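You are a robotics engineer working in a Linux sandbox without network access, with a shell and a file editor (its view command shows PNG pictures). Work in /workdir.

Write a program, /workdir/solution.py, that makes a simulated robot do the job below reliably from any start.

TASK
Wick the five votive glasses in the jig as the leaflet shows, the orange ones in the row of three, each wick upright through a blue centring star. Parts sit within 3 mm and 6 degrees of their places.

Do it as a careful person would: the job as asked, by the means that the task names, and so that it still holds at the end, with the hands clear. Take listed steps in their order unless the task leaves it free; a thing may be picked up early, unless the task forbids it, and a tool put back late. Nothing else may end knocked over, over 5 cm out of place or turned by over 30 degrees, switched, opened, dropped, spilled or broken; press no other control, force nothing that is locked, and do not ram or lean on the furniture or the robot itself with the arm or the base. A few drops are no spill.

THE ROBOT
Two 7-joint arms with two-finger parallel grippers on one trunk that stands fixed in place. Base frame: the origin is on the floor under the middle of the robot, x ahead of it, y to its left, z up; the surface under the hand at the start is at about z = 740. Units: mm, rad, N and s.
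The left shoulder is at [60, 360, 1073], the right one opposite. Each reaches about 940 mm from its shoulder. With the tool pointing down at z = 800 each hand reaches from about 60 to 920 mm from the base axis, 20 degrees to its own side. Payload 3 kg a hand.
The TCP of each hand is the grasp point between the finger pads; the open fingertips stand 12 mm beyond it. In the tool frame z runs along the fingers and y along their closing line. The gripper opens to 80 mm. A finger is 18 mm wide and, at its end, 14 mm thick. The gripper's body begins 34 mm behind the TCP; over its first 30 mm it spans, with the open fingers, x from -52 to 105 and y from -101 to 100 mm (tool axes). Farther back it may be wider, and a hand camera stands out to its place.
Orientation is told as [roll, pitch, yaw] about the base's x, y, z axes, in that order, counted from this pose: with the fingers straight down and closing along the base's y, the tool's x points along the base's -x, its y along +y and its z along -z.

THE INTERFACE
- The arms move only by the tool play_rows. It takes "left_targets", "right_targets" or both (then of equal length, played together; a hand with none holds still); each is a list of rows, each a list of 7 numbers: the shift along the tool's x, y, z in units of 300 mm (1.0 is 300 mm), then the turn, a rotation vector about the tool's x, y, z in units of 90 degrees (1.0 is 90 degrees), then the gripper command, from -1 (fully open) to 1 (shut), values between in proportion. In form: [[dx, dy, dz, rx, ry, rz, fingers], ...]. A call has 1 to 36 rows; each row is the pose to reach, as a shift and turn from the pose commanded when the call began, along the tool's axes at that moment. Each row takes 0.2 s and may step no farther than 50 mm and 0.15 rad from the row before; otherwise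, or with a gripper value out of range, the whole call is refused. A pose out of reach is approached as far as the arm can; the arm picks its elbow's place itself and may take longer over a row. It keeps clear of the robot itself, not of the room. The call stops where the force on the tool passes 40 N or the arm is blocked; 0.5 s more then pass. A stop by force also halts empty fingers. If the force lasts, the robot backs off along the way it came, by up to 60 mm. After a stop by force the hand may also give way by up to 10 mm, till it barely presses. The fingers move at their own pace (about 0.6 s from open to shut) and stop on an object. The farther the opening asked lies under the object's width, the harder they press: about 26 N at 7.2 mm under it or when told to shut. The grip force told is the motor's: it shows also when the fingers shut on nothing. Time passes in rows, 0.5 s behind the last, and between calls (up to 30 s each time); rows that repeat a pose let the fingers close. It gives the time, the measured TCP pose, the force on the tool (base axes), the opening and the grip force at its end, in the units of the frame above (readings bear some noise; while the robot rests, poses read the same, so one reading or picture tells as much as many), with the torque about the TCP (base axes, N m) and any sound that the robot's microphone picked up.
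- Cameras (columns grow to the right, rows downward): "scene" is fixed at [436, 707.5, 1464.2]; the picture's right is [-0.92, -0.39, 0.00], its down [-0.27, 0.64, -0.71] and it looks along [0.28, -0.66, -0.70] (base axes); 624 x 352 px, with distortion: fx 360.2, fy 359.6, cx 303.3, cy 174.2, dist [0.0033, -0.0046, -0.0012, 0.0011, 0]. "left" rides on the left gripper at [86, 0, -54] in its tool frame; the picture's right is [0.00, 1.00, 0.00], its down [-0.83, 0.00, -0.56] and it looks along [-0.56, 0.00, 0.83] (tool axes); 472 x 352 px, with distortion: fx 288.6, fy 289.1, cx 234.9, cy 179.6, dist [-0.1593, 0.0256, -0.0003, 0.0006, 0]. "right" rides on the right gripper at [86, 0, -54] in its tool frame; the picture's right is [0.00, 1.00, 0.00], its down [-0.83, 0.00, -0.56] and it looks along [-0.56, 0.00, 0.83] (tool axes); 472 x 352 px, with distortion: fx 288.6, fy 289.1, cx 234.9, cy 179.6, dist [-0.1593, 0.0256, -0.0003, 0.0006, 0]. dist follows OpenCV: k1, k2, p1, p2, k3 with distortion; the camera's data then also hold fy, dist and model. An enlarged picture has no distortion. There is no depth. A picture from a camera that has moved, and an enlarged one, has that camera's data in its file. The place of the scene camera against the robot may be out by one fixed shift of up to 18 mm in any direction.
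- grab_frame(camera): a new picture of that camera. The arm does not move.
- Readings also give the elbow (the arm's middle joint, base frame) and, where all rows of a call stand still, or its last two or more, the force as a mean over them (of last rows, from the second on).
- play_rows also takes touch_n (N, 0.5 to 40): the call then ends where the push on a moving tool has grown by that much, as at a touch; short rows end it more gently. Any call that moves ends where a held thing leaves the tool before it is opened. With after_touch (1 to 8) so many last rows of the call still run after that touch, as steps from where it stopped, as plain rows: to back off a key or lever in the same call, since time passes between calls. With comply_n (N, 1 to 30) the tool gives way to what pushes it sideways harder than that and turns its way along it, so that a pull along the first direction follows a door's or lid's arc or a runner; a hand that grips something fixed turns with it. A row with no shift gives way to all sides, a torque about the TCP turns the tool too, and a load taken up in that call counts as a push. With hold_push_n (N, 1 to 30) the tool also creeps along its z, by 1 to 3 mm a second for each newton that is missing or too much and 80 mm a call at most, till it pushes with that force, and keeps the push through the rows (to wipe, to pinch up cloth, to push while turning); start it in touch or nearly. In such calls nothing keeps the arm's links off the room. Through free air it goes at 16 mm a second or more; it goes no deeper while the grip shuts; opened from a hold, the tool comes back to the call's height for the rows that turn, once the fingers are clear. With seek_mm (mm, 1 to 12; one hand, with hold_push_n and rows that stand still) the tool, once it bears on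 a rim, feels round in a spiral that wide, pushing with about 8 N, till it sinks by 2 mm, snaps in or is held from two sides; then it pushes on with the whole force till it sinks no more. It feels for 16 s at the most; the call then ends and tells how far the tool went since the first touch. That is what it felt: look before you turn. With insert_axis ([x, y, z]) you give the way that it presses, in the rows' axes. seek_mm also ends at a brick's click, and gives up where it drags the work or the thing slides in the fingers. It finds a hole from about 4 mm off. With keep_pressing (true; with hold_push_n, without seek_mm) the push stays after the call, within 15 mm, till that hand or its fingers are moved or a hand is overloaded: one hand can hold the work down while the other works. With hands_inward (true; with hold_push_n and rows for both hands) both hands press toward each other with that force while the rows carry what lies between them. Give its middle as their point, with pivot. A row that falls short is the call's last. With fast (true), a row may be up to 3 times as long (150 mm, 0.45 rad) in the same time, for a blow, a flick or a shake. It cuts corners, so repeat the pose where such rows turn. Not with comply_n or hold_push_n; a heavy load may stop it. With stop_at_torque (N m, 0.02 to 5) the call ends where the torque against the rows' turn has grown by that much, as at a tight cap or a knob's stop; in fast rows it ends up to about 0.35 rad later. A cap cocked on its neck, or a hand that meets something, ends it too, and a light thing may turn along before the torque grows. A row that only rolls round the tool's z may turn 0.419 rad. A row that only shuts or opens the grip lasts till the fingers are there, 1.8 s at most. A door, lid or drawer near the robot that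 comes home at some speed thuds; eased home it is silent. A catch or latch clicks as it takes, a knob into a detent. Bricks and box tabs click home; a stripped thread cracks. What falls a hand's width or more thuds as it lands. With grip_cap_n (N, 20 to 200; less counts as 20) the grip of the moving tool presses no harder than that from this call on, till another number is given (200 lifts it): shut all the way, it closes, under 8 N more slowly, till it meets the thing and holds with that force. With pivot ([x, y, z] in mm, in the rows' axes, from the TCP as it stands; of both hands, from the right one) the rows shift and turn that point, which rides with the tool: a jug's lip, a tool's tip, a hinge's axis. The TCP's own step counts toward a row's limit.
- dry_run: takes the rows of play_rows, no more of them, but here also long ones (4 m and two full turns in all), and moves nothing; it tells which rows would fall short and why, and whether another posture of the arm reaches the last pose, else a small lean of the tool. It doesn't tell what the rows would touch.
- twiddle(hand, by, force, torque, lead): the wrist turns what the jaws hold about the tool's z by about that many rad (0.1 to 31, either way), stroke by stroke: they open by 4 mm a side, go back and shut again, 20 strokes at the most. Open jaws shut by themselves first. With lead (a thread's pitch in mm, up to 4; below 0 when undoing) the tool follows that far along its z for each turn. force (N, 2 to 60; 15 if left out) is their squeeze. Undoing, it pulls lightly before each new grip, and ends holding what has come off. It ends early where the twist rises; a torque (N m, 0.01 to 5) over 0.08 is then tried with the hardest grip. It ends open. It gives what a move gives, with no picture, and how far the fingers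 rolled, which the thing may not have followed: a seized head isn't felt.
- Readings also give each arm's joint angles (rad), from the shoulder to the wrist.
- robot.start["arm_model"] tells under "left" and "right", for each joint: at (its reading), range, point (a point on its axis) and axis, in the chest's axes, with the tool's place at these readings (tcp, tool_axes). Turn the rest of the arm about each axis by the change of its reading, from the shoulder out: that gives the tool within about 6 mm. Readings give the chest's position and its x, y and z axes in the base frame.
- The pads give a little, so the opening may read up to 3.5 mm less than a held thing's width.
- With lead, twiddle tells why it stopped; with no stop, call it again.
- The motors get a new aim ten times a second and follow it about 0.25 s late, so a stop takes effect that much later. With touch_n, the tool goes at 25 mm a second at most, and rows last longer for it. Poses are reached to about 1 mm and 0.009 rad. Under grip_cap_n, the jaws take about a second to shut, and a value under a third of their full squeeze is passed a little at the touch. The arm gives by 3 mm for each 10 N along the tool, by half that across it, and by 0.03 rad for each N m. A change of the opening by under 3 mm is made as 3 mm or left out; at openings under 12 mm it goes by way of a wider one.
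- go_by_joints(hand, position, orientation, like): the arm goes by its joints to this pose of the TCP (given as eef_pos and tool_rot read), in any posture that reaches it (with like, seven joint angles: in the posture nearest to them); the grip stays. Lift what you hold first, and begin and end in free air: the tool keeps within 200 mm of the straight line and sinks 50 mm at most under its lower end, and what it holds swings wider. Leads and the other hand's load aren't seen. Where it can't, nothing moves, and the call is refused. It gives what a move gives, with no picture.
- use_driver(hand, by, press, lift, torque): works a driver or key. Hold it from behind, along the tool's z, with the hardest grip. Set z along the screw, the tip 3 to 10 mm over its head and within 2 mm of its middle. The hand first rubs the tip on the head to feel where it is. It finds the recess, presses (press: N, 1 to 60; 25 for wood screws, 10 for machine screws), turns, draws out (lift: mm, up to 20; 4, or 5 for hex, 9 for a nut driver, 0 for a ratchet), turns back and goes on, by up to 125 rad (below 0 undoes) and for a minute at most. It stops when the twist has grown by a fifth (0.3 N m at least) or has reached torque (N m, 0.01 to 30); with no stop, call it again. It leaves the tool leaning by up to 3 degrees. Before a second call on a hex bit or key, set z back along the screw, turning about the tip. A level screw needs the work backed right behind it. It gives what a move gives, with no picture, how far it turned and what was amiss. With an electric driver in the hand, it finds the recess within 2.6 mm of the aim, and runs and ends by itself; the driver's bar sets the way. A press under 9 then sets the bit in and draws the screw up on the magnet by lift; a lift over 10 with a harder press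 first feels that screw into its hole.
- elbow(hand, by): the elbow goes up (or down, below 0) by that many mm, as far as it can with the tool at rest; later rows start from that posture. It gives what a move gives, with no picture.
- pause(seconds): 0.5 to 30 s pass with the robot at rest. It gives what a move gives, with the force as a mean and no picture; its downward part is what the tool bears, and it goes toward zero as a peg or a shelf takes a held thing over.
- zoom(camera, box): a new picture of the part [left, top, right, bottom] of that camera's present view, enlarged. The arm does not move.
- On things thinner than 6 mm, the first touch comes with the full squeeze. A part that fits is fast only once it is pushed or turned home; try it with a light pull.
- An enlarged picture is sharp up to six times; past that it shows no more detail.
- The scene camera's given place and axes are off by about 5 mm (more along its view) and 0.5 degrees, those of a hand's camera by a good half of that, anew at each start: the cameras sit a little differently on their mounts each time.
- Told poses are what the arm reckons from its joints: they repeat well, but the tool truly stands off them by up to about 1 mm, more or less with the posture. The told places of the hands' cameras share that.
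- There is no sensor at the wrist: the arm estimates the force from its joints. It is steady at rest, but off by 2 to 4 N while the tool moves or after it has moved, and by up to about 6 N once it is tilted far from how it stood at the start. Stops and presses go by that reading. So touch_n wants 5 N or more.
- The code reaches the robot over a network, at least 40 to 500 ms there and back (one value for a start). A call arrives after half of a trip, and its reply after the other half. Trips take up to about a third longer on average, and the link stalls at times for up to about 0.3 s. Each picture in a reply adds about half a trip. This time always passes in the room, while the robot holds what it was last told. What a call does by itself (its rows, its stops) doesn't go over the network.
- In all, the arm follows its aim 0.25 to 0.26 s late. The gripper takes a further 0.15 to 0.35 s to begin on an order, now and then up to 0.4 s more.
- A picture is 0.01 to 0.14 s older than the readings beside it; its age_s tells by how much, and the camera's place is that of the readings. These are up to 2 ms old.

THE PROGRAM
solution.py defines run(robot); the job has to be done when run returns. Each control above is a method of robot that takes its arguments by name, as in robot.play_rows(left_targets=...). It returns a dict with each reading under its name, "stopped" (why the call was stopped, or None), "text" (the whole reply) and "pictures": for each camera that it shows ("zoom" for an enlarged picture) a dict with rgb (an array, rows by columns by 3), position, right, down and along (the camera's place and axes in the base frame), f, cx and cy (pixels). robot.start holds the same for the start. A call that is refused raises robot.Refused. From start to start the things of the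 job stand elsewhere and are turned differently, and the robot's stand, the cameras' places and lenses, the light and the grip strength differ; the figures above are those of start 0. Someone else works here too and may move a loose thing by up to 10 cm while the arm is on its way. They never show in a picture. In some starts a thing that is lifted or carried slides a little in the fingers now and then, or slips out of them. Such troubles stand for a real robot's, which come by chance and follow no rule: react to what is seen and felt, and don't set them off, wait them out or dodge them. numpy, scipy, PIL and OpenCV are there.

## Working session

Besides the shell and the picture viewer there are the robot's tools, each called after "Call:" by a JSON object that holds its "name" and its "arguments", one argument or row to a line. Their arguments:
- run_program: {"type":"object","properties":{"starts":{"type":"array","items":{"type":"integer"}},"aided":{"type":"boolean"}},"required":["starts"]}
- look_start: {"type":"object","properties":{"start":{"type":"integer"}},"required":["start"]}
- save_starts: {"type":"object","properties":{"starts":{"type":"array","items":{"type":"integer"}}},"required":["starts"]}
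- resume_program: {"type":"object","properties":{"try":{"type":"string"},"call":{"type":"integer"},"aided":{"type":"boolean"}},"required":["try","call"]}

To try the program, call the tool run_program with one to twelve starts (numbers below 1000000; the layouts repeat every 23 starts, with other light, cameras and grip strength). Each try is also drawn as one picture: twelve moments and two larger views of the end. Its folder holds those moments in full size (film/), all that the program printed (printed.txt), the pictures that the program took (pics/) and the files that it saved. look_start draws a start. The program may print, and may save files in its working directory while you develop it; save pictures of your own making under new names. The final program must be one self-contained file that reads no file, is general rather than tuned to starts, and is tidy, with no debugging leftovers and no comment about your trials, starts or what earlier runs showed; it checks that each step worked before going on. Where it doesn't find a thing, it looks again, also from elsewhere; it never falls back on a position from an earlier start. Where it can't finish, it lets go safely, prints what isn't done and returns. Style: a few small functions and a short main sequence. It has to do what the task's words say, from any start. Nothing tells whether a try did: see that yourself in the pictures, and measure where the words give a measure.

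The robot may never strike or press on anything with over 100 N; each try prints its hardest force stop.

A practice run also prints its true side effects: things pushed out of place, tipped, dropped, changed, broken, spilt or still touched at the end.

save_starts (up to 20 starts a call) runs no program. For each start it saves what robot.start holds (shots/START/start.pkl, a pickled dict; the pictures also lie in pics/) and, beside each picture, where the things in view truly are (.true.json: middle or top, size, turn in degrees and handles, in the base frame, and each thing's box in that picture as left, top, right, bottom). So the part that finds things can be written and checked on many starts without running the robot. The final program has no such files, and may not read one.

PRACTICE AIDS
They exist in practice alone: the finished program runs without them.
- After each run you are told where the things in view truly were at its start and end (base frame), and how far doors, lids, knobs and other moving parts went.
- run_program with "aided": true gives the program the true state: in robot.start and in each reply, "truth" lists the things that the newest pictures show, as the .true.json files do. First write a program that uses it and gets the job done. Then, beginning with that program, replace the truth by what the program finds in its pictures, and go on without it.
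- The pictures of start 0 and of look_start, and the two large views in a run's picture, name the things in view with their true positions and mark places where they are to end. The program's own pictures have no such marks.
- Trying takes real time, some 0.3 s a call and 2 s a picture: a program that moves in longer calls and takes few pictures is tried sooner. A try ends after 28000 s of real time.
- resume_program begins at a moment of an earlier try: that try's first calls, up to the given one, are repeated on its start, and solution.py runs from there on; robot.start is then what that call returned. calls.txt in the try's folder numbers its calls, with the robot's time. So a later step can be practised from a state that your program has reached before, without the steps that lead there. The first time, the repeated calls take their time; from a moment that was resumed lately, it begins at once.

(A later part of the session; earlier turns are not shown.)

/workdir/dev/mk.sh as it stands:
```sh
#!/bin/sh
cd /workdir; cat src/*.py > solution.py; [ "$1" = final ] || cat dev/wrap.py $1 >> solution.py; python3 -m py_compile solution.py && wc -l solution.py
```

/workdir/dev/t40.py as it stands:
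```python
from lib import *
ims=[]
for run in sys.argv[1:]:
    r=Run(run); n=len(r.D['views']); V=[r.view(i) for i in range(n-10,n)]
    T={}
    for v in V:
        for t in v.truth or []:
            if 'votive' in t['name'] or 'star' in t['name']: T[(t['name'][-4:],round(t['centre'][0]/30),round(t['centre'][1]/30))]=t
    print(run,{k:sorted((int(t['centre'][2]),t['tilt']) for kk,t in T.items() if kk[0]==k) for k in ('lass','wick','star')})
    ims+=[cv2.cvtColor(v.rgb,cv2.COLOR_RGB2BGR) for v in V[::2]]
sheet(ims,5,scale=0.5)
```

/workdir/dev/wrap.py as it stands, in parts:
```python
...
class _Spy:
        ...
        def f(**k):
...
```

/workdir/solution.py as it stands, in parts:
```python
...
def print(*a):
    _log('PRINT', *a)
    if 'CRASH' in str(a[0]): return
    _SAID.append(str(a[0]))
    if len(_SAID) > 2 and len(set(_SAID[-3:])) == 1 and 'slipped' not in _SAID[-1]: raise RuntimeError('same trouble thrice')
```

Call:
{"name": "run_program", "arguments": {
  "starts": [5001,5002,5003,5004,5005,5006,5007,5008,5009,5010,5013,5014],
  "aided": true
}}

```text
start 5001: the program ran to its end; ended at 952 s after 551 calls; force stops 0; side effects: none; picture: runs/034_start5001/film.png
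truly, at the start (base frame, mm): wicking jig middle [651.0, 114.0, 755.0], turned -29.0 degrees; votive glass middle [741.0, 544.0, 777.0], turned -63.0 degrees; votive wick middle [808.0, -83.0, 792.0], turned 90.0 degrees; wick centring star middle [737.0, -104.0, 764.0], turned 15.0 degrees; votive glass middle [779.0, 446.0, 784.0], turned -12.0 degrees; votive wick middle [808.0, -129.0, 792.0], turned 90.0 degrees; wick centring star middle [724.0, -175.0, 765.0], turned -90.0 degrees; votive glass middle [680.0, 369.0, 784.0], turned -154.0 degrees; votive wick middle [808.0, -175.0, 792.0], turned 90.0 degrees; wick centring star middle [724.0, -250.0, 764.0], turned -90.0 degrees; votive glass middle [777.0, 359.0, 784.0], turned -68.0 degrees; votive wick middle [808.0, -221.0, 792.0], turned 90.0 degrees; wick centring star middle [627.0, -90.0, 764.0], turned 71.0 degrees; votive glass middle [585.0, 381.0, 784.0], turned -94.0 degrees; votive wick middle [808.0, -267.0, 792.0], turned 90.0 degrees; wick centring star middle [635.0, -251.0, 764.0], turned 26.0 degrees
truly, at the end (base frame, mm): wicking jig middle [651.0, 114.0, 755.0], turned -29.0 degrees; votive glass middle [751.0, 100.0, 786.0], turned -123.0 degrees; votive wick middle [588.0, 192.0, 803.0], turned 161.0 degrees; wick centring star middle [676.0, 61.0, 820.0], turned -29.0 degrees; votive glass middle [668.0, 146.0, 786.0], turned -101.0 degrees; votive wick middle [669.0, 146.0, 803.0], turned 101.0 degrees; wick centring star middle [594.0, 107.0, 820.0], turned -29.0 degrees; votive glass middle [587.0, 192.0, 786.0], turned -172.0 degrees; votive wick middle [674.0, 57.0, 803.0], turned 147.0 degrees; wick centring star middle [754.0, 104.0, 820.0], turned -29.0 degrees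; votive glass middle [673.0, 57.0, 786.0], turned -94.0 degrees; votive wick middle [752.0, 100.0, 803.0], turned 72.0 degrees; wick centring star middle [590.0, 197.0, 820.0], turned -29.0 degrees; votive glass middle [590.0, 102.0, 786.0], turned -124.0 degrees; votive wick middle [590.0, 102.0, 803.0], turned 140.0 degrees; wick centring star middle [671.0, 151.0, 820.0], turned -29.0 degrees

start 5002: the program ran to its end; ended at 1233 s after 690 calls; force stops 0; side effects: none; picture: runs/034_start5002/film.png
truly, at the start (base frame, mm): wicking jig middle [728.0, 65.0, 755.0], turned -90.0 degrees; votive glass middle [782.0, 326.0, 784.0], turned 87.0 degrees; votive wick middle [858.0, -133.0, 792.0], turned 90.0 degrees; wick centring star middle [760.0, -128.0, 764.0], turned 89.0 degrees; votive glass middle [842.0, 432.0, 784.0], turned -89.0 degrees; votive wick middle [858.0, -179.0, 792.0], turned 90.0 degrees; wick centring star middle [783.0, -218.0, 764.0], turned 115.0 degrees; votive glass middle [726.0, 249.0, 784.0], turned -168.0 degrees; votive wick middle [858.0, -225.0, 792.0], turned 90.0 degrees; wick centring star middle [774.0, -300.0, 764.0], turned -90.0 degrees; votive glass middle [742.0, 407.0, 784.0], turned -38.0 degrees; votive wick middle [858.0, -271.0, 792.0], turned 90.0 degrees; wick centring star middle [681.0, -263.0, 764.0], turned -36.0 degrees; votive glass middle [574.0, 272.0, 770.0], turned -165.0 degrees; votive wick middle [858.0, -317.0, 792.0], turned 90.0 degrees; wick centring star middle [602.0, -98.0, 750.0], turned -171.0 degrees
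truly, at the end (base frame, mm): wicking jig middle [728.0, 65.0, 755.0], turned -90.0 degrees; votive glass middle [764.0, 65.0, 786.0], turned 93.0 degrees; votive wick middle [764.0, 65.0, 803.0], turned 103.0 degrees; wick centring star middle [685.0, 117.0, 820.0], turned 30.0 degrees; votive glass middle [764.0, -28.0, 786.0], turned -114.0 degrees; votive wick middle [764.0, 160.0, 803.0], turned 87.0 degrees; wick centring star middle [685.0, 14.0, 820.0], turned 150.0 degrees; votive glass middle [764.0, 160.0, 786.0], turned 118.0 degrees; votive wick middle [689.0, 112.0, 803.0], turned 154.0 degrees; wick centring star middle [770.0, -28.0, 820.0], turned -90.0 degrees; votive glass middle [688.0, 19.0, 786.0], turned -73.0 degrees; votive wick middle [689.0, 19.0, 803.0], turned 164.0 degrees; wick centring star middle [770.0, 65.0, 820.0], turned -90.0 degrees; votive glass middle [688.0, 112.0, 786.0], turned -172.0 degrees; votive wick middle [765.0, -29.0, 803.0], turned 155.0 degrees; wick centring star middle [762.0, 165.0, 820.0], turned 30.0 degrees

start 5003: the program ran to its end; ended at 1094 s after 591 calls; force stops 0; side effects: none; picture: runs/034_start5003/film.png
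truly, at the start (base frame, mm): wicking jig middle [628.0, 65.0, 755.0], turned -90.0 degrees; votive glass middle [766.0, 280.0, 784.0], turned -174.0 degrees; votive wick middle [758.0, -133.0, 792.0], turned 90.0 degrees; wick centring star middle [696.0, -138.0, 765.0], turned 143.0 degrees; votive glass middle [700.0, 496.0, 777.0], turned -139.0 degrees; votive wick middle [758.0, -179.0, 792.0], turned 90.0 degrees; wick centring star middle [687.0, -226.0, 765.0], turned 78.0 degrees; votive glass middle [680.0, 333.0, 784.0], turned 151.0 degrees; votive wick middle [758.0, -225.0, 792.0], turned 90.0 degrees; wick centring star middle [695.0, -306.0, 765.0], turned -1.0 degrees; votive glass middle [759.0, 367.0, 784.0], turned 114.0 degrees; votive wick middle [758.0, -271.0, 792.0], turned 90.0 degrees; wick centring star middle [464.0, -98.0, 750.0], turned 153.0 degrees; votive glass middle [443.0, 278.0, 765.0], turned -91.0 degrees; votive wick middle [758.0, -317.0, 792.0], turned 90.0 degrees; wick centring star middle [584.0, -265.0, 764.0], turned -90.0 degrees
truly, at the end (base frame, mm): wicking jig middle [628.0, 65.0, 755.0], turned -90.0 degrees; votive glass middle [664.0, 66.0, 786.0], turned -124.0 degrees; votive wick middle [664.0, 159.0, 803.0], turned 72.0 degrees; wick centring star middle [584.0, 13.0, 820.0], turned 150.0 degrees; votive glass middle [665.0, -29.0, 786.0], turned -168.0 degrees; votive wick middle [587.0, 18.0, 803.0], turned 99.0 degrees; wick centring star middle [584.0, 108.0, 820.0], turned 150.0 degrees; votive glass middle [664.0, 159.0, 786.0], turned 118.0 degrees; votive wick middle [664.0, 66.0, 803.0], turned 106.0 degrees; wick centring star middle [661.0, -25.0, 820.0], turned 30.0 degrees; votive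 glass middle [588.0, 18.0, 786.0], turned 35.0 degrees; votive wick middle [587.0, 113.0, 803.0], turned 126.0 degrees; wick centring star middle [661.0, 164.0, 820.0], turned 30.0 degrees; votive glass middle [588.0, 112.0, 786.0], turned -171.0 degrees; votive wick middle [665.0, -29.0, 803.0], turned 108.0 degrees; wick centring star middle [661.0, 71.0, 820.0], turned 29.0 degrees

start 5004: the program ran to its end; ended at 1437 s after 807 calls; force stops 0; side effects: none; picture: runs/034_start5004/film.png
truly, at the start (base frame, mm): wicking jig middle [629.0, 144.0, 755.0], turned 7.0 degrees; votive glass middle [683.0, 366.0, 784.0], turned 128.0 degrees; votive wick middle [758.0, -83.0, 792.0], turned 90.0 degrees; wick centring star middle [608.0, -61.0, 762.0], turned 92.0 degrees; votive glass middle [612.0, 592.0, 765.0], turned -3.0 degrees; votive wick middle [758.0, -129.0, 792.0], turned 90.0 degrees; wick centring star middle [687.0, -134.0, 765.0], turned -160.0 degrees; votive glass middle [783.0, 430.0, 784.0], turned 92.0 degrees; votive wick middle [758.0, -175.0, 792.0], turned 90.0 degrees; wick centring star middle [674.0, -250.0, 764.0], turned -90.0 degrees; votive glass middle [683.0, 546.0, 777.0], turned -4.0 degrees; votive wick middle [758.0, -221.0, 792.0], turned 90.0 degrees; wick centring star middle [469.0, -42.0, 750.0], turned -39.0 degrees; votive glass middle [471.0, 326.0, 770.0], turned -179.0 degrees; votive wick middle [758.0, -267.0, 792.0], turned 90.0 degrees; wick centring star middle [577.0, -191.0, 764.0], turned 106.0 degrees
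truly, at the end (base frame, mm): wicking jig middle [629.0, 144.0, 755.0], turned 7.0 degrees; votive glass middle [624.0, 180.0, 786.0], turned 111.0 degrees; votive wick middle [718.0, 192.0, 803.0], turned 61.0 degrees; wick centring star middle [675.0, 108.0, 820.0], turned 127.0 degrees; votive glass middle [532.0, 168.0, 786.0], turned -57.0 degrees; votive wick middle [679.0, 111.0, 803.0], turned 67.0 degrees; wick centring star middle [592.0, 97.0, 820.0], turned -113.0 degrees; votive glass middle [718.0, 192.0, 786.0], turned 19.0 degrees; votive wick middle [624.0, 181.0, 803.0], turned 88.0 degrees; wick centring star middle [718.0, 197.0, 820.0], turned 7.0 degrees; votive glass middle [680.0, 111.0, 786.0], turned 2.0 degrees; wick centring star middle [531.0, 174.0, 820.0], turned 7.0 degrees; votive glass middle [587.0, 99.0, 786.0], turned 108.0 degrees; wick centring star middle [623.0, 186.0, 820.0], turned 8.0 degrees; napkin middle [658.0, -418.0, 756.0], its own corners [[635.0, -461.0, 740.0], [580.0, -407.0, 743.0], [618.0, -302.0, 769.0], [755.0, -481.0, 741.0]], 34% lying open; wick board middle [658.0, -175.0, 747.0], turned -90.0 degrees

start 5005: the program ran to its end; ended at 1184 s after 702 calls; force stops 0; side effects: none; picture: runs/034_start5005/film.png
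truly, at the start (base frame, mm): wicking jig middle [678.0, 115.0, 755.0], turned -90.0 degrees; votive glass middle [823.0, 382.0, 784.0], turned -155.0 degrees; votive wick middle [797.0, -72.0, 792.0], turned 90.0 degrees; wick centring star middle [712.0, -89.0, 764.0], turned -90.0 degrees; votive glass middle [762.0, 503.0, 784.0], turned 92.0 degrees; votive wick middle [797.0, -118.0, 792.0], turned 90.0 degrees; wick centring star middle [712.0, -164.0, 764.0], turned -90.0 degrees; votive glass middle [714.0, 363.0, 784.0], turned 13.0 degrees; votive wick middle [797.0, -164.0, 792.0], turned 90.0 degrees; wick centring star middle [712.0, -239.0, 764.0], turned -90.0 degrees; votive glass middle [645.0, 587.0, 765.0], turned 0.0 degrees; votive wick middle [797.0, -210.0, 792.0], turned 90.0 degrees; wick centring star middle [622.0, -124.0, 764.0], turned -90.0 degrees; votive glass middle [547.0, 412.0, 777.0], turned -88.0 degrees; votive wick middle [797.0, -256.0, 792.0], turned 90.0 degrees; wick centring star middle [622.0, -204.0, 764.0], turned -90.0 degrees
truly, at the end (base frame, mm): wicking jig middle [678.0, 115.0, 755.0], turned -90.0 degrees; votive glass middle [715.0, 21.0, 786.0], turned 147.0 degrees; votive wick middle [714.0, 115.0, 803.0], turned 86.0 degrees; wick centring star middle [644.0, 70.0, 820.0], turned -90.0 degrees; votive glass middle [714.0, 116.0, 786.0], turned 65.0 degrees; votive wick middle [638.0, 162.0, 803.0], turned 115.0 degrees; wick centring star middle [643.0, 162.0, 820.0], turned -86.0 degrees; votive glass middle [714.0, 210.0, 786.0], turned -32.0 degrees; votive wick middle [714.0, 22.0, 803.0], turned 98.0 degrees; wick centring star middle [720.0, 22.0, 820.0], turned -90.0 degrees; votive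 glass middle [638.0, 163.0, 786.0], turned -24.0 degrees; votive wick middle [714.0, 210.0, 803.0], turned 112.0 degrees; wick centring star middle [720.0, 211.0, 820.0], turned -87.0 degrees; votive glass middle [638.0, 69.0, 786.0], turned 137.0 degrees; votive wick middle [638.0, 69.0, 803.0], turned 98.0 degrees; wick centring star middle [711.0, 111.0, 820.0], turned 151.0 degrees

start 5006: the program ran to its end; ended at 1087 s after 616 calls; force stops 0; side effects: none; picture: runs/034_start5006/film.png
truly, at the start (base frame, mm): wicking jig middle [628.0, 115.0, 755.0], turned -90.0 degrees; votive glass middle [744.0, 221.0, 765.0], turned -1.0 degrees; votive wick middle [758.0, -83.0, 792.0], turned 90.0 degrees; wick centring star middle [625.0, -64.0, 760.0], turned -178.0 degrees; votive glass middle [699.0, 500.0, 784.0], turned 107.0 degrees; votive wick middle [758.0, -129.0, 792.0], turned 90.0 degrees; wick centring star middle [674.0, -175.0, 765.0], turned -90.0 degrees; votive glass middle [681.0, 335.0, 784.0], turned -21.0 degrees; votive wick middle [758.0, -175.0, 792.0], turned 90.0 degrees; wick centring star middle [674.0, -250.0, 764.0], turned -90.0 degrees; votive glass middle [760.0, 390.0, 784.0], turned -178.0 degrees; votive wick middle [758.0, -221.0, 792.0], turned 90.0 degrees; wick centring star middle [584.0, -135.0, 764.0], turned -90.0 degrees; votive glass middle [532.0, 381.0, 784.0], turned 152.0 degrees; votive wick middle [758.0, -267.0, 792.0], turned 90.0 degrees; wick centring star middle [584.0, -215.0, 764.0], turned -90.0 degrees
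truly, at the end (base frame, mm): wicking jig middle [628.0, 115.0, 755.0], turned -90.0 degrees; votive glass middle [664.0, 210.0, 786.0], turned -124.0 degrees; votive wick middle [664.0, 116.0, 803.0], turned 78.0 degrees; wick centring star middle [595.0, 68.0, 820.0], turned -90.0 degrees; votive glass middle [664.0, 22.0, 786.0], turned 60.0 degrees; votive wick middle [588.0, 163.0, 803.0], turned 114.0 degrees; wick centring star middle [669.0, 21.0, 820.0], turned -90.0 degrees; votive glass middle [665.0, 115.0, 786.0], turned -35.0 degrees; votive wick middle [588.0, 67.0, 803.0], turned 113.0 degrees; wick centring star middle [593.0, 162.0, 820.0], turned -90.0 degrees; votive glass middle [588.0, 68.0, 786.0], turned 106.0 degrees; votive wick middle [664.0, 21.0, 803.0], turned 105.0 degrees; wick centring star middle [661.0, 121.0, 820.0], turned 31.0 degrees; votive glass middle [588.0, 163.0, 786.0], turned 108.0 degrees; napkin middle [658.0, -418.0, 756.0], its own corners [[635.0, -461.0, 740.0], [580.0, -407.0, 743.0], [618.0, -302.0, 769.0], [755.0, -481.0, 741.0]], 34% lying open; wick board middle [658.0, -175.0, 747.0], turned -90.0 degrees

start 5007: the program ran to its end; ended at 1098 s after 644 calls; force stops 0; side effects: none; picture: runs/034_start5007/film.png
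truly, at the start (base frame, mm): wicking jig middle [689.0, 108.0, 755.0], turned -173.0 degrees; votive glass middle [752.0, 333.0, 784.0], turned 20.0 degrees; votive wick middle [808.0, -83.0, 792.0], turned 90.0 degrees; wick centring star middle [723.0, -100.0, 764.0], turned -90.0 degrees; votive glass middle [791.0, 422.0, 784.0], turned 70.0 degrees; votive wick middle [808.0, -129.0, 792.0], turned 90.0 degrees; wick centring star middle [724.0, -175.0, 765.0], turned -90.0 degrees; votive glass middle [709.0, 546.0, 777.0], turned -5.0 degrees; votive wick middle [808.0, -175.0, 792.0], turned 90.0 degrees; wick centring star middle [645.0, -243.0, 764.0], turned 18.0 degrees; votive glass middle [709.0, 463.0, 784.0], turned 73.0 degrees; votive wick middle [808.0, -221.0, 792.0], turned 90.0 degrees; wick centring star middle [634.0, -87.0, 764.0], turned -27.0 degrees; votive glass middle [638.0, 383.0, 784.0], turned -81.0 degrees; votive wick middle [808.0, -267.0, 792.0], turned 90.0 degrees; wick centring star middle [532.0, -81.0, 750.0], turned -177.0 degrees
truly, at the end (base frame, mm): wicking jig middle [689.0, 108.0, 755.0], turned -173.0 degrees; votive glass middle [787.0, 85.0, 786.0], turned 45.0 degrees; votive wick middle [731.0, 155.0, 803.0], turned 91.0 degrees; wick centring star middle [638.0, 137.0, 820.0], turned -173.0 degrees; votive glass middle [694.0, 72.0, 786.0], turned 23.0 degrees; votive wick middle [694.0, 73.0, 803.0], turned 90.0 degrees; wick centring star middle [732.0, 149.0, 820.0], turned -173.0 degrees; votive glass middle [601.0, 61.0, 786.0], turned -14.0 degrees; votive wick middle [600.0, 61.0, 803.0], turned 132.0 degrees; wick centring star middle [596.0, 63.0, 820.0], turned 67.0 degrees; votive glass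 middle [638.0, 142.0, 786.0], turned 45.0 degrees; votive wick middle [637.0, 142.0, 803.0], turned 116.0 degrees; wick centring star middle [689.0, 74.0, 820.0], turned 68.0 degrees; votive glass middle [731.0, 154.0, 786.0], turned -111.0 degrees; votive wick middle [787.0, 84.0, 803.0], turned -1.0 degrees; wick centring star middle [791.0, 88.0, 820.0], turned -53.0 degrees

start 5008: the program ran to its end; ended at 1190 s after 615 calls; force stops 0; side effects: none; picture: runs/034_start5008/film.png
truly, at the start (base frame, mm): wicking jig middle [622.0, 106.0, 755.0], turned 0.0 degrees; votive glass middle [633.0, 449.0, 784.0], turned -131.0 degrees; votive wick middle [758.0, -83.0, 792.0], turned 90.0 degrees; wick centring star middle [673.0, -100.0, 764.0], turned -90.0 degrees; votive glass middle [734.0, 470.0, 784.0], turned 83.0 degrees; votive wick middle [758.0, -129.0, 792.0], turned 90.0 degrees; wick centring star middle [674.0, -175.0, 765.0], turned -90.0 degrees; votive glass middle [757.0, 340.0, 784.0], turned -134.0 degrees; votive wick middle [758.0, -175.0, 792.0], turned 90.0 degrees; wick centring star middle [681.0, -251.0, 764.0], turned 99.0 degrees; votive glass middle [643.0, 549.0, 777.0], turned -31.0 degrees; votive wick middle [758.0, -221.0, 792.0], turned 90.0 degrees; wick centring star middle [577.0, -114.0, 764.0], turned -59.0 degrees; votive glass middle [537.0, 307.0, 784.0], turned -22.0 degrees; votive wick middle [758.0, -267.0, 792.0], turned 90.0 degrees; wick centring star middle [596.0, -248.0, 764.0], turned -86.0 degrees
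truly, at the end (base frame, mm): wicking jig middle [622.0, 106.0, 755.0], turned 0.0 degrees; votive glass middle [528.0, 143.0, 786.0], turned 158.0 degrees; votive wick middle [669.0, 66.0, 803.0], turned 121.0 degrees; wick centring star middle [580.0, 65.0, 820.0], turned -121.0 degrees; votive glass middle [623.0, 142.0, 786.0], turned 49.0 degrees; votive wick middle [623.0, 143.0, 803.0], turned 96.0 degrees; wick centring star middle [716.0, 147.0, 820.0], turned 0.0 degrees; votive glass middle [716.0, 142.0, 786.0], turned 167.0 degrees; votive wick middle [528.0, 144.0, 803.0], turned 120.0 degrees; wick centring star middle [664.0, 63.0, 820.0], turned 119.0 degrees; votive glass middle [669.0, 66.0, 786.0], turned -19.0 degrees; votive wick middle [575.0, 67.0, 803.0], turned 117.0 degrees; wick centring star middle [528.0, 150.0, 820.0], turned 0.0 degrees; votive glass middle [575.0, 67.0, 786.0], turned -66.0 degrees; votive wick middle [716.0, 141.0, 803.0], turned 71.0 degrees; wick centring star middle [619.0, 140.0, 820.0], turned 120.0 degrees

start 5009: the program ran to its end; ended at 1129 s after 675 calls; force stops 0; side effects: none; picture: runs/034_start5009/film.png
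truly, at the start (base frame, mm): wicking jig middle [726.0, 116.0, 755.0], turned -77.0 degrees; votive glass middle [819.0, 384.0, 784.0], turned -96.0 degrees; votive wick middle [808.0, -83.0, 792.0], turned 90.0 degrees; wick centring star middle [734.0, -85.0, 764.0], turned -52.0 degrees; votive glass middle [699.0, 376.0, 784.0], turned -104.0 degrees; votive wick middle [808.0, -129.0, 792.0], turned 90.0 degrees; wick centring star middle [724.0, -175.0, 765.0], turned -90.0 degrees; votive glass middle [802.0, 548.0, 777.0], turned 73.0 degrees; votive wick middle [808.0, -175.0, 792.0], turned 90.0 degrees; wick centring star middle [724.0, -250.0, 764.0], turned -90.0 degrees; votive glass middle [681.0, 546.0, 777.0], turned 170.0 degrees; votive wick middle [808.0, -221.0, 792.0], turned 90.0 degrees; wick centring star middle [617.0, -90.0, 764.0], turned -139.0 degrees; votive glass middle [614.0, 431.0, 784.0], turned -90.0 degrees; votive wick middle [808.0, -267.0, 792.0], turned 90.0 degrees; wick centring star middle [634.0, -215.0, 764.0], turned -90.0 degrees
truly, at the end (base frame, mm): wicking jig middle [726.0, 116.0, 755.0], turned -77.0 degrees; votive glass middle [761.0, 124.0, 786.0], turned -158.0 degrees; votive wick middle [783.0, 32.0, 803.0], turned 117.0 degrees; wick centring star middle [703.0, 64.0, 820.0], turned -77.0 degrees; votive glass middle [741.0, 216.0, 786.0], turned -122.0 degrees; votive wick middle [697.0, 63.0, 803.0], turned 111.0 degrees; wick centring star middle [675.0, 147.0, 820.0], turned 163.0 degrees; votive glass middle [782.0, 32.0, 786.0], turned 26.0 degrees; votive wick middle [741.0, 215.0, 803.0], turned -156.0 degrees; wick centring star middle [779.0, 36.0, 820.0], turned 43.0 degrees; votive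 glass middle [697.0, 62.0, 786.0], turned 153.0 degrees; votive wick middle [676.0, 153.0, 803.0], turned 113.0 degrees; wick centring star middle [747.0, 216.0, 820.0], turned -77.0 degrees; votive glass middle [677.0, 153.0, 786.0], turned -136.0 degrees; votive wick middle [761.0, 124.0, 803.0], turned 105.0 degrees; wick centring star middle [759.0, 119.0, 820.0], turned 160.0 degrees

start 5010: the program ran to its end; ended at 1189 s after 614 calls; force stops 0; side effects: none; picture: runs/034_start5010/film.png
truly, at the start (base frame, mm): wicking jig middle [678.0, 115.0, 755.0], turned -90.0 degrees; votive glass middle [818.0, 435.0, 784.0], turned 46.0 degrees; votive wick middle [805.0, -76.0, 792.0], turned 92.0 degrees; wick centring star middle [721.0, -95.0, 764.0], turned -88.0 degrees; votive glass middle [792.0, 542.0, 777.0], turned 124.0 degrees; votive wick middle [806.0, -122.0, 792.0], turned 92.0 degrees; wick centring star middle [723.0, -170.0, 764.0], turned -88.0 degrees; votive glass middle [697.0, 411.0, 784.0], turned 93.0 degrees; votive wick middle [807.0, -168.0, 792.0], turned 92.0 degrees; wick centring star middle [725.0, -245.0, 764.0], turned -88.0 degrees; votive glass middle [655.0, 513.0, 784.0], turned -48.0 degrees; votive wick middle [809.0, -214.0, 792.0], turned 92.0 degrees; wick centring star middle [550.0, -47.0, 750.0], turned -92.0 degrees; votive glass middle [566.0, 374.0, 784.0], turned -129.0 degrees; votive wick middle [810.0, -260.0, 792.0], turned 92.0 degrees; wick centring star middle [640.0, -147.0, 764.0], turned -112.0 degrees
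truly, at the end (base frame, mm): wicking jig middle [678.0, 115.0, 755.0], turned -90.0 degrees; votive glass middle [714.0, 115.0, 786.0], turned -11.0 degrees; votive wick middle [715.0, 21.0, 803.0], turned 110.0 degrees; wick centring star middle [644.0, 163.0, 820.0], turned -90.0 degrees; votive glass middle [715.0, 21.0, 786.0], turned 110.0 degrees; votive wick middle [714.0, 116.0, 803.0], turned 99.0 degrees; wick centring star middle [643.0, 68.0, 820.0], turned -90.0 degrees; votive glass middle [714.0, 210.0, 786.0], turned 81.0 degrees; votive wick middle [715.0, 210.0, 803.0], turned 151.0 degrees; wick centring star middle [720.0, 21.0, 820.0], turned -90.0 degrees; votive glass middle [638.0, 68.0, 786.0], turned -71.0 degrees; votive wick middle [638.0, 162.0, 803.0], turned 96.0 degrees; wick centring star middle [720.0, 209.0, 820.0], turned -91.0 degrees; votive glass middle [638.0, 163.0, 786.0], turned -148.0 degrees; votive wick middle [638.0, 68.0, 803.0], turned 144.0 degrees; wick centring star middle [711.0, 110.0, 820.0], turned 150.0 degrees

start 5013: the program ran to its end; ended at 1151 s after 669 calls; force stops 0; side effects: none; picture: runs/034_start5013/film.png
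truly, at the start (base frame, mm): wicking jig middle [678.0, 115.0, 755.0], turned -90.0 degrees; votive glass middle [817.0, 346.0, 784.0], turned -159.0 degrees; votive wick middle [808.0, -83.0, 792.0], turned 90.0 degrees; wick centring star middle [723.0, -100.0, 764.0], turned -90.0 degrees; votive glass middle [816.0, 432.0, 784.0], turned -106.0 degrees; votive wick middle [808.0, -129.0, 792.0], turned 90.0 degrees; wick centring star middle [666.0, -169.0, 764.0], turned -91.0 degrees; votive glass middle [738.0, 338.0, 784.0], turned -86.0 degrees; votive wick middle [808.0, -175.0, 792.0], turned 90.0 degrees; wick centring star middle [741.0, -201.0, 765.0], turned 67.0 degrees; votive glass middle [716.0, 516.0, 784.0], turned -102.0 degrees; votive wick middle [808.0, -221.0, 792.0], turned 90.0 degrees; wick centring star middle [619.0, -81.0, 763.0], turned 127.0 degrees; votive glass middle [520.0, 421.0, 765.0], turned -89.0 degrees; votive wick middle [808.0, -267.0, 792.0], turned 90.0 degrees; wick centring star middle [635.0, -245.0, 764.0], turned -118.0 degrees
truly, at the end (base frame, mm): wicking jig middle [678.0, 115.0, 755.0], turned -90.0 degrees; votive glass middle [714.0, 21.0, 786.0], turned 153.0 degrees; votive wick middle [715.0, 115.0, 803.0], turned 88.0 degrees; wick centring star middle [645.0, 163.0, 820.0], turned -87.0 degrees; votive glass middle [714.0, 116.0, 786.0], turned -140.0 degrees; votive wick middle [715.0, 21.0, 803.0], turned 116.0 degrees; wick centring star middle [712.0, 111.0, 820.0], turned 147.0 degrees; votive glass middle [715.0, 209.0, 786.0], turned -104.0 degrees; votive wick middle [715.0, 208.0, 803.0], turned 140.0 degrees; wick centring star middle [636.0, 63.0, 820.0], turned 149.0 degrees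; votive glass middle [638.0, 68.0, 786.0], turned -154.0 degrees; votive wick middle [639.0, 67.0, 803.0], turned 141.0 degrees; wick centring star middle [712.0, 25.0, 820.0], turned 31.0 degrees; votive glass middle [638.0, 162.0, 786.0], turned 51.0 degrees; votive wick middle [639.0, 162.0, 803.0], turned 95.0 degrees; wick centring star middle [721.0, 209.0, 820.0], turned -90.0 degrees

start 5014: the program ran to its end; ended at 1328 s after 776 calls; force stops 0; side effects: none; picture: runs/034_start5014/film.png
truly, at the start (base frame, mm): wicking jig middle [704.0, 87.0, 755.0], turned -178.0 degrees; votive glass middle [852.0, 193.0, 777.0], turned 133.0 degrees; votive wick middle [858.0, -133.0, 792.0], turned 90.0 degrees; wick centring star middle [759.0, -95.0, 758.0], turned 26.0 degrees; votive glass middle [852.0, 423.0, 784.0], turned -162.0 degrees; votive wick middle [858.0, -179.0, 792.0], turned 90.0 degrees; wick centring star middle [774.0, -225.0, 765.0], turned -90.0 degrees; votive glass middle [741.0, 241.0, 784.0], turned 93.0 degrees; votive wick middle [858.0, -225.0, 792.0], turned 90.0 degrees; wick centring star middle [704.0, -248.0, 764.0], turned 105.0 degrees; votive glass middle [729.0, 398.0, 784.0], turned 180.0 degrees; votive wick middle [858.0, -271.0, 792.0], turned 90.0 degrees; wick centring star middle [678.0, -142.0, 764.0], turned 126.0 degrees; votive glass middle [543.0, 387.0, 765.0], turned 87.0 degrees; votive wick middle [858.0, -317.0, 792.0], turned 90.0 degrees; wick centring star middle [590.0, -122.0, 750.0], turned -1.0 degrees
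truly, at the end (base frame, mm): wicking jig middle [704.0, 87.0, 755.0], turned -178.0 degrees; votive glass middle [799.0, 54.0, 786.0], turned 122.0 degrees; votive wick middle [656.0, 127.0, 803.0], turned 152.0 degrees; wick centring star middle [661.0, 130.0, 820.0], turned -57.0 degrees; votive glass middle [611.0, 49.0, 786.0], turned 85.0 degrees; votive wick middle [611.0, 49.0, 803.0], turned -179.0 degrees; wick centring star middle [750.0, 123.0, 820.0], turned -179.0 degrees; votive glass middle [705.0, 51.0, 786.0], turned 92.0 degrees; votive wick middle [706.0, 51.0, 803.0], turned 172.0 degrees; wick centring star middle [611.0, 43.0, 820.0], turned -179.0 degrees; votive glass middle [656.0, 126.0, 786.0], turned 151.0 degrees; votive wick middle [798.0, 54.0, 803.0], turned 35.0 degrees; wick centring star middle [701.0, 54.0, 820.0], turned 61.0 degrees; votive glass middle [750.0, 128.0, 786.0], turned 9.0 degrees; votive wick middle [749.0, 128.0, 803.0], turned 79.0 degrees; wick centring star middle [802.0, 57.0, 820.0], turned -55.0 degrees
```

```bash
cd /workdir; dev/sd 034 110; python3 dev/t40.py 034 2>&1 | tail -30
```

```text
Traceback (most recent call last):
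  File "/workdir/dev/t40.py", line 4, in <module>
    r=Run(run); n=len(r.D['views']); V=[r.view(i) for i in range(n-10,n)]
  File "/workdir/dev/lib.py", line 27, in __init__
    s.D=D=pickle.load(open(f'/workdir/runs/{name}/data.pkl','rb')); s.H={}
                      ~~~~^^^^^^^^^^^^^^^^^^^^^^^^^^^^^^^^^^^^^^^
FileNotFoundError: [Errno 2] No such file or directory: '/workdir/runs/034/data.pkl'grep: /workdir/runs/034/log.txt: No such file or directory
```

```bash
cd /workdir; cat dev/sd; cat dev/t40.py; for d in runs/034_*; do n=$(basename $d); echo "== $n: $(tr '\n' '|' < $d/printed.txt | cut -c1-300)"; grep -h PRINT $d/log.txt | cut -c1-140; done
```

```text
#!/bin/sh
# drops, troubles and loose lists of a run
grep -h 'PRINT\|CRASH\|END\|LOOSE\|Error\|HAND_OVER\|STOP.*N ' /workdir/runs/$1/log.txt | grep -v "slipped out\|changed by as" | sed -e 's/ q \[[^]]*\]//' -e 's/  */ /g' -e 's/\[ /[/g' -e 's/\. / /g' -e 's/\.\]/]/g' -e 's/ [0-9]*s\]/]/' -e 's/PRINT //' | awk '{ if ($2=="LOOSE") {o=$1" L n="; n=split($0,a,/ [ogws]\[/); o=o (n-1); s=$0; while (match(s,/[ogws]\[[^]]*\]\/[0-9]+/)) {t=substr(s,RSTART,RLENGTH); s=substr(s,RSTART+RLENGTH); split(t,b,"/"); if (b[2]>12) o=o" "t}; print o} else print }' | uniq -f1 | head -${3:-40} | cut -c1-${2:-170}
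from lib import *
ims=[]
for run in sys.argv[1:]:
    r=Run(run); n=len(r.D['views']); V=[r.view(i) for i in range(n-10,n)]
    T={}
    for v in V:
        for t in v.truth or []:
            if 'votive' in t['name'] or 'star' in t['name']: T[(t['name'][-4:],round(t['centre'][0]/30),round(t['centre'][1]/30))]=t
    print(run,{k:sorted((int(t['centre'][2]),t['tilt']) for kk,t in T.items() if kk[0]==k) for k in ('lass','wick','star')})
    ims+=[cv2.cvtColor(v.rgb,cv2.COLOR_RGB2BGR) for v in V[::2]]
sheet(ims,5,scale=0.5)
== 034_start5001: 
[551 952s] PRINT All five glasses are wicked.
== 034_start5002: 
[86 169s] PRINT the orange glass has been moved
[690 1233s] PRINT All five glasses are wicked.
== 034_start5003: 
[591 1094s] PRINT All five glasses are wicked.
== 034_start5004: 
[95 180s] PRINT the orange glass has slipped out of the fingers
[188 355s] PRINT the orange glass has been moved
[807 1437s] PRINT All five glasses are wicked.
== 034_start5005: 
[109 199s] PRINT the orange glass has been moved
[702 1184s] PRINT All five glasses are wicked.
== 034_start5006: 
[616 1086s] PRINT All five glasses are wicked.
== 034_start5007: 
[644 1098s] PRINT All five glasses are wicked.
== 034_start5008: 
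[66 142s] PRINT the orange glass has been moved
[615 1190s] PRINT All five glasses are wicked.
== 034_start5009: 
[675 1128s] PRINT All five glasses are wicked.
== 034_start5010: 
[614 1189s] PRINT All five glasses are wicked.
== 034_start5013: 
[669 1151s] PRINT All five glasses are wicked.
== 034_start5014: 
[776 1328s] PRINT All five glasses are wicked.
```

```bash
cd /workdir; python3 dev/t40.py 034_start5004 034_start5006 2>&1 | tail -30
```

```text
034_start5004 {'lass': [(786, 0), (786, 0), (786, 0), (786, 0), (786, 0)], 'wick': [(803, 0), (803, 0), (803, 0), (803, 0), (803, 0)], 'star': [(820, 0), (820, 0), (820, 0), (820, 0), (820, 0)]}
034_start5006 {'lass': [(786, 0), (786, 0), (786, 0), (786, 0), (786, 0)], 'wick': [(803, 0), (803, 0), (803, 0), (803, 1), (803, 1)], 'star': [(820, 0), (820, 0), (820, 0), (820, 0), (820, 0)]}
```

View /workdir/runs/034_start5004/film.png

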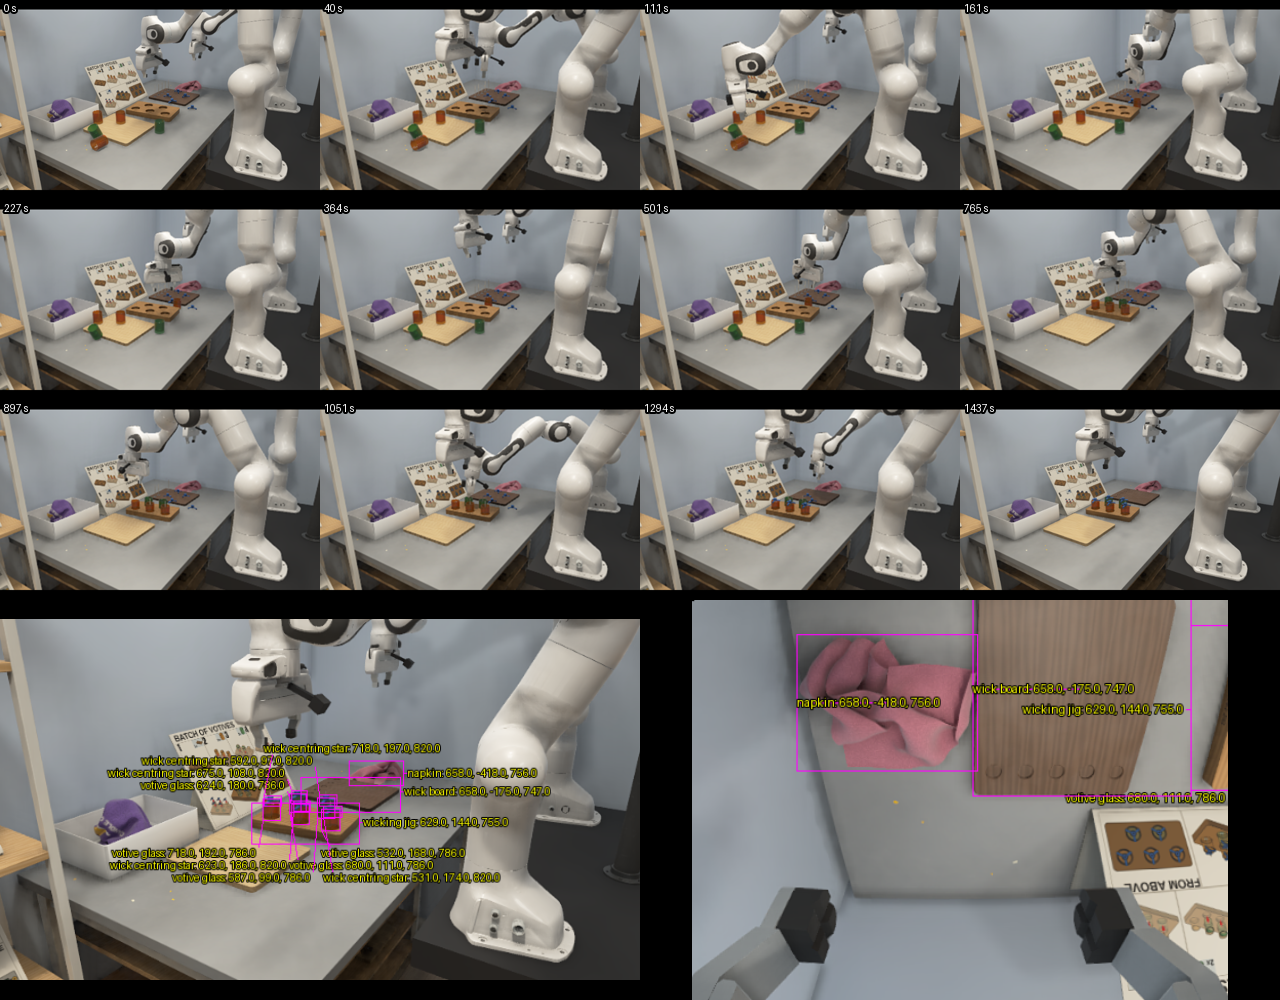

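```bash
cd /workdir; ls runs | head -20; ls runs/001* | head -30; ls pics | head; ls data | head -20
```

```text
002_start0
003_start0
004_start0
005_start0
005_start13
005_start3
005_start6
006_start0
006_start4
007_start1
007_start12
007_start15
007_start18
007_start3
007_start6
007_start7
007_start9
008_start1
009_start1
010_start1
m.png
m1.png
m2.png
m_005_start0.png
m_005_start13.png
m_005_start3.png
m_005_start6.png
sc0.png
sc1.png
0.pkl
1.pkl
12.pkl
15.pkl
18.pkl
3.pkl
4.pkl
6.pkl
7.pkl
9.pkl
glassfits.pk
mounts0.pk
mounts1.pk
mounts2.pkls: cannot access 'runs/001*': No such file or directory
```

```bash
cd /workdir; ls runs/002_start0 runs/002_start0/pics | head -40; ls runs/003_start0/pics | head -40; ls -la pics
```

```text
runs/002_start0:
calls.txt
film
film.png
pics
printed.txt
solution.py

runs/002_start0/pics:
000_left.json
000_left.png
000_right.json
000_right.png
000_scene.json
000_scene.png
001_zoom.json
001_zoom.png
002_zoom.json
002_zoom.png
003_zoom.json
003_zoom.png
004_zoom.json
004_zoom.png
005_zoom.json
005_zoom.png
006_zoom.json
006_zoom.png
007_zoom.json
007_zoom.png
008_zoom.json
008_zoom.png
009_zoom.json
009_zoom.png
010_zoom.json
010_zoom.png
011_zoom.json
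011_zoom.png
000_left.json
000_left.png
000_right.json
000_right.png
000_scene.json
000_scene.png
012_zoom.json
012_zoom.png
017_zoom.json
017_zoom.png
019_zoom.json
019_zoom.png
022_zoom.json
022_zoom.png
026_zoom.json
026_zoom.png
027_zoom.json
027_zoom.png
028_zoom.json
028_zoom.png
033_left.json
033_left.png
total 20860
drwxr-xr-x  2 agent agent    4096 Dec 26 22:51 .
drwxr-xr-x 10 agent agent    4096 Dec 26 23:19 ..
-rw-r--r--  1 agent agent 1302919 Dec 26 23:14 m.png
-rw-r--r--  1 agent agent 2275677 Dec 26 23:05 m1.png
-rw-r--r--  1 agent agent 1739566 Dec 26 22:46 m2.png
-rw-r--r--  1 agent agent 2380735 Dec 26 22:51 m_005_start0.png
-rw-r--r--  1 agent agent 2568029 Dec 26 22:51 m_005_start13.png
-rw-r--r--  1 agent agent 2719666 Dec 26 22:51 m_005_start3.png
-rw-r--r--  1 agent agent 2384993 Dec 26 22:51 m_005_start6.png
-rw-r--r--  1 agent agent 2959842 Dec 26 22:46 sc0.png
-rw-r--r--  1 agent agent 3003927 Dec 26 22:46 sc1.png
```

```bash
cd /workdir; python3 - <<'E'
import cv2,glob,numpy as np
fs=sorted(glob.glob('runs/002_start0/pics/*zoom.png'))+sorted(glob.glob('runs/003_start0/pics/*zoom.png'))
ims=[cv2.putText(cv2.resize(cv2.imread(f),(240,180)),f[5:8]+f[-12:-9],(2,14),0,0.5,(0,0,255),1) for f in fs]
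while len(ims)%6: ims.append(ims[0]*0)
cv2.imwrite('/tmp/a.png',np.vstack([np.hstack(ims[i:i+6]) for i in range(0,len(ims),6)]))
E
```

```text
(no output)
```

View /tmp/a.png

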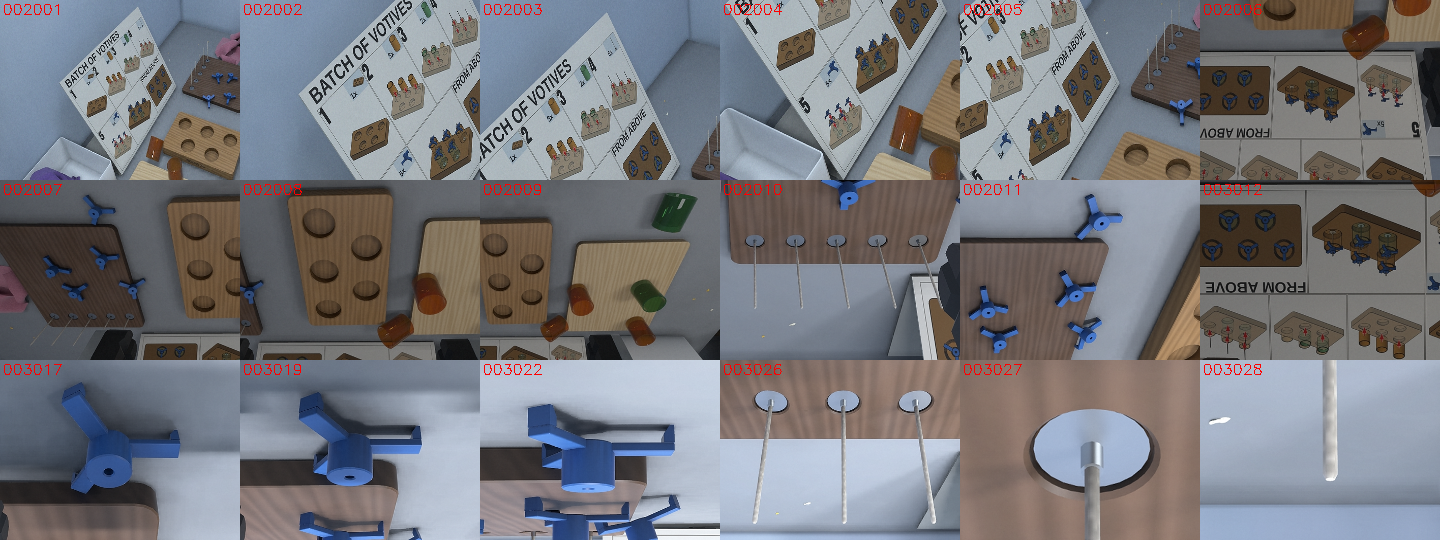

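```bash
cd /workdir; dev/mk.sh final; awk 'length>120' solution.py | wc -l; grep -n "truth\|open(\|pickle\|TODO\|debug\|print(" solution.py; python3 -m pyflakes solution.py 2>&1 | head; tail -12 solution.py; md5sum solution.py; python3 -c "print([(s,s%23) for s in (20,21,7000,7002,7004,7006,7008,7010,7017,7019,7021,7022)])"
```

```text
1247 solution.py
0
1235:            print(trouble)
1247:    print(f"Not done: {', '.join(bench.lacking())}" if bench.lacking() else "All five glasses are wicked.")
python3.13: No module named pyflakes
            bench.unsure = True
    return False


def run(robot):
    bench = Bench(robot)
    persist(bench, stand_up)
    for layers in (1, 2, 3, 3):     # glasses, wicks, stars, and a last check of everything
        if not all(persist(bench, advance, slot, layers) for slot in range(len(POCKETS))):
            break
    let_go(bench)
    print(f"Not done: {', '.join(bench.lacking())}" if bench.lacking() else "All five glasses are wicked.")
a78bc7b96a40eb44928d4df5d6520fa8  solution.py
[(20, 20), (21, 21), (7000, 8), (7002, 10), (7004, 12), (7006, 14), (7008, 16), (7010, 18), (7017, 2), (7019, 4), (7021, 6), (7022, 7)]
```

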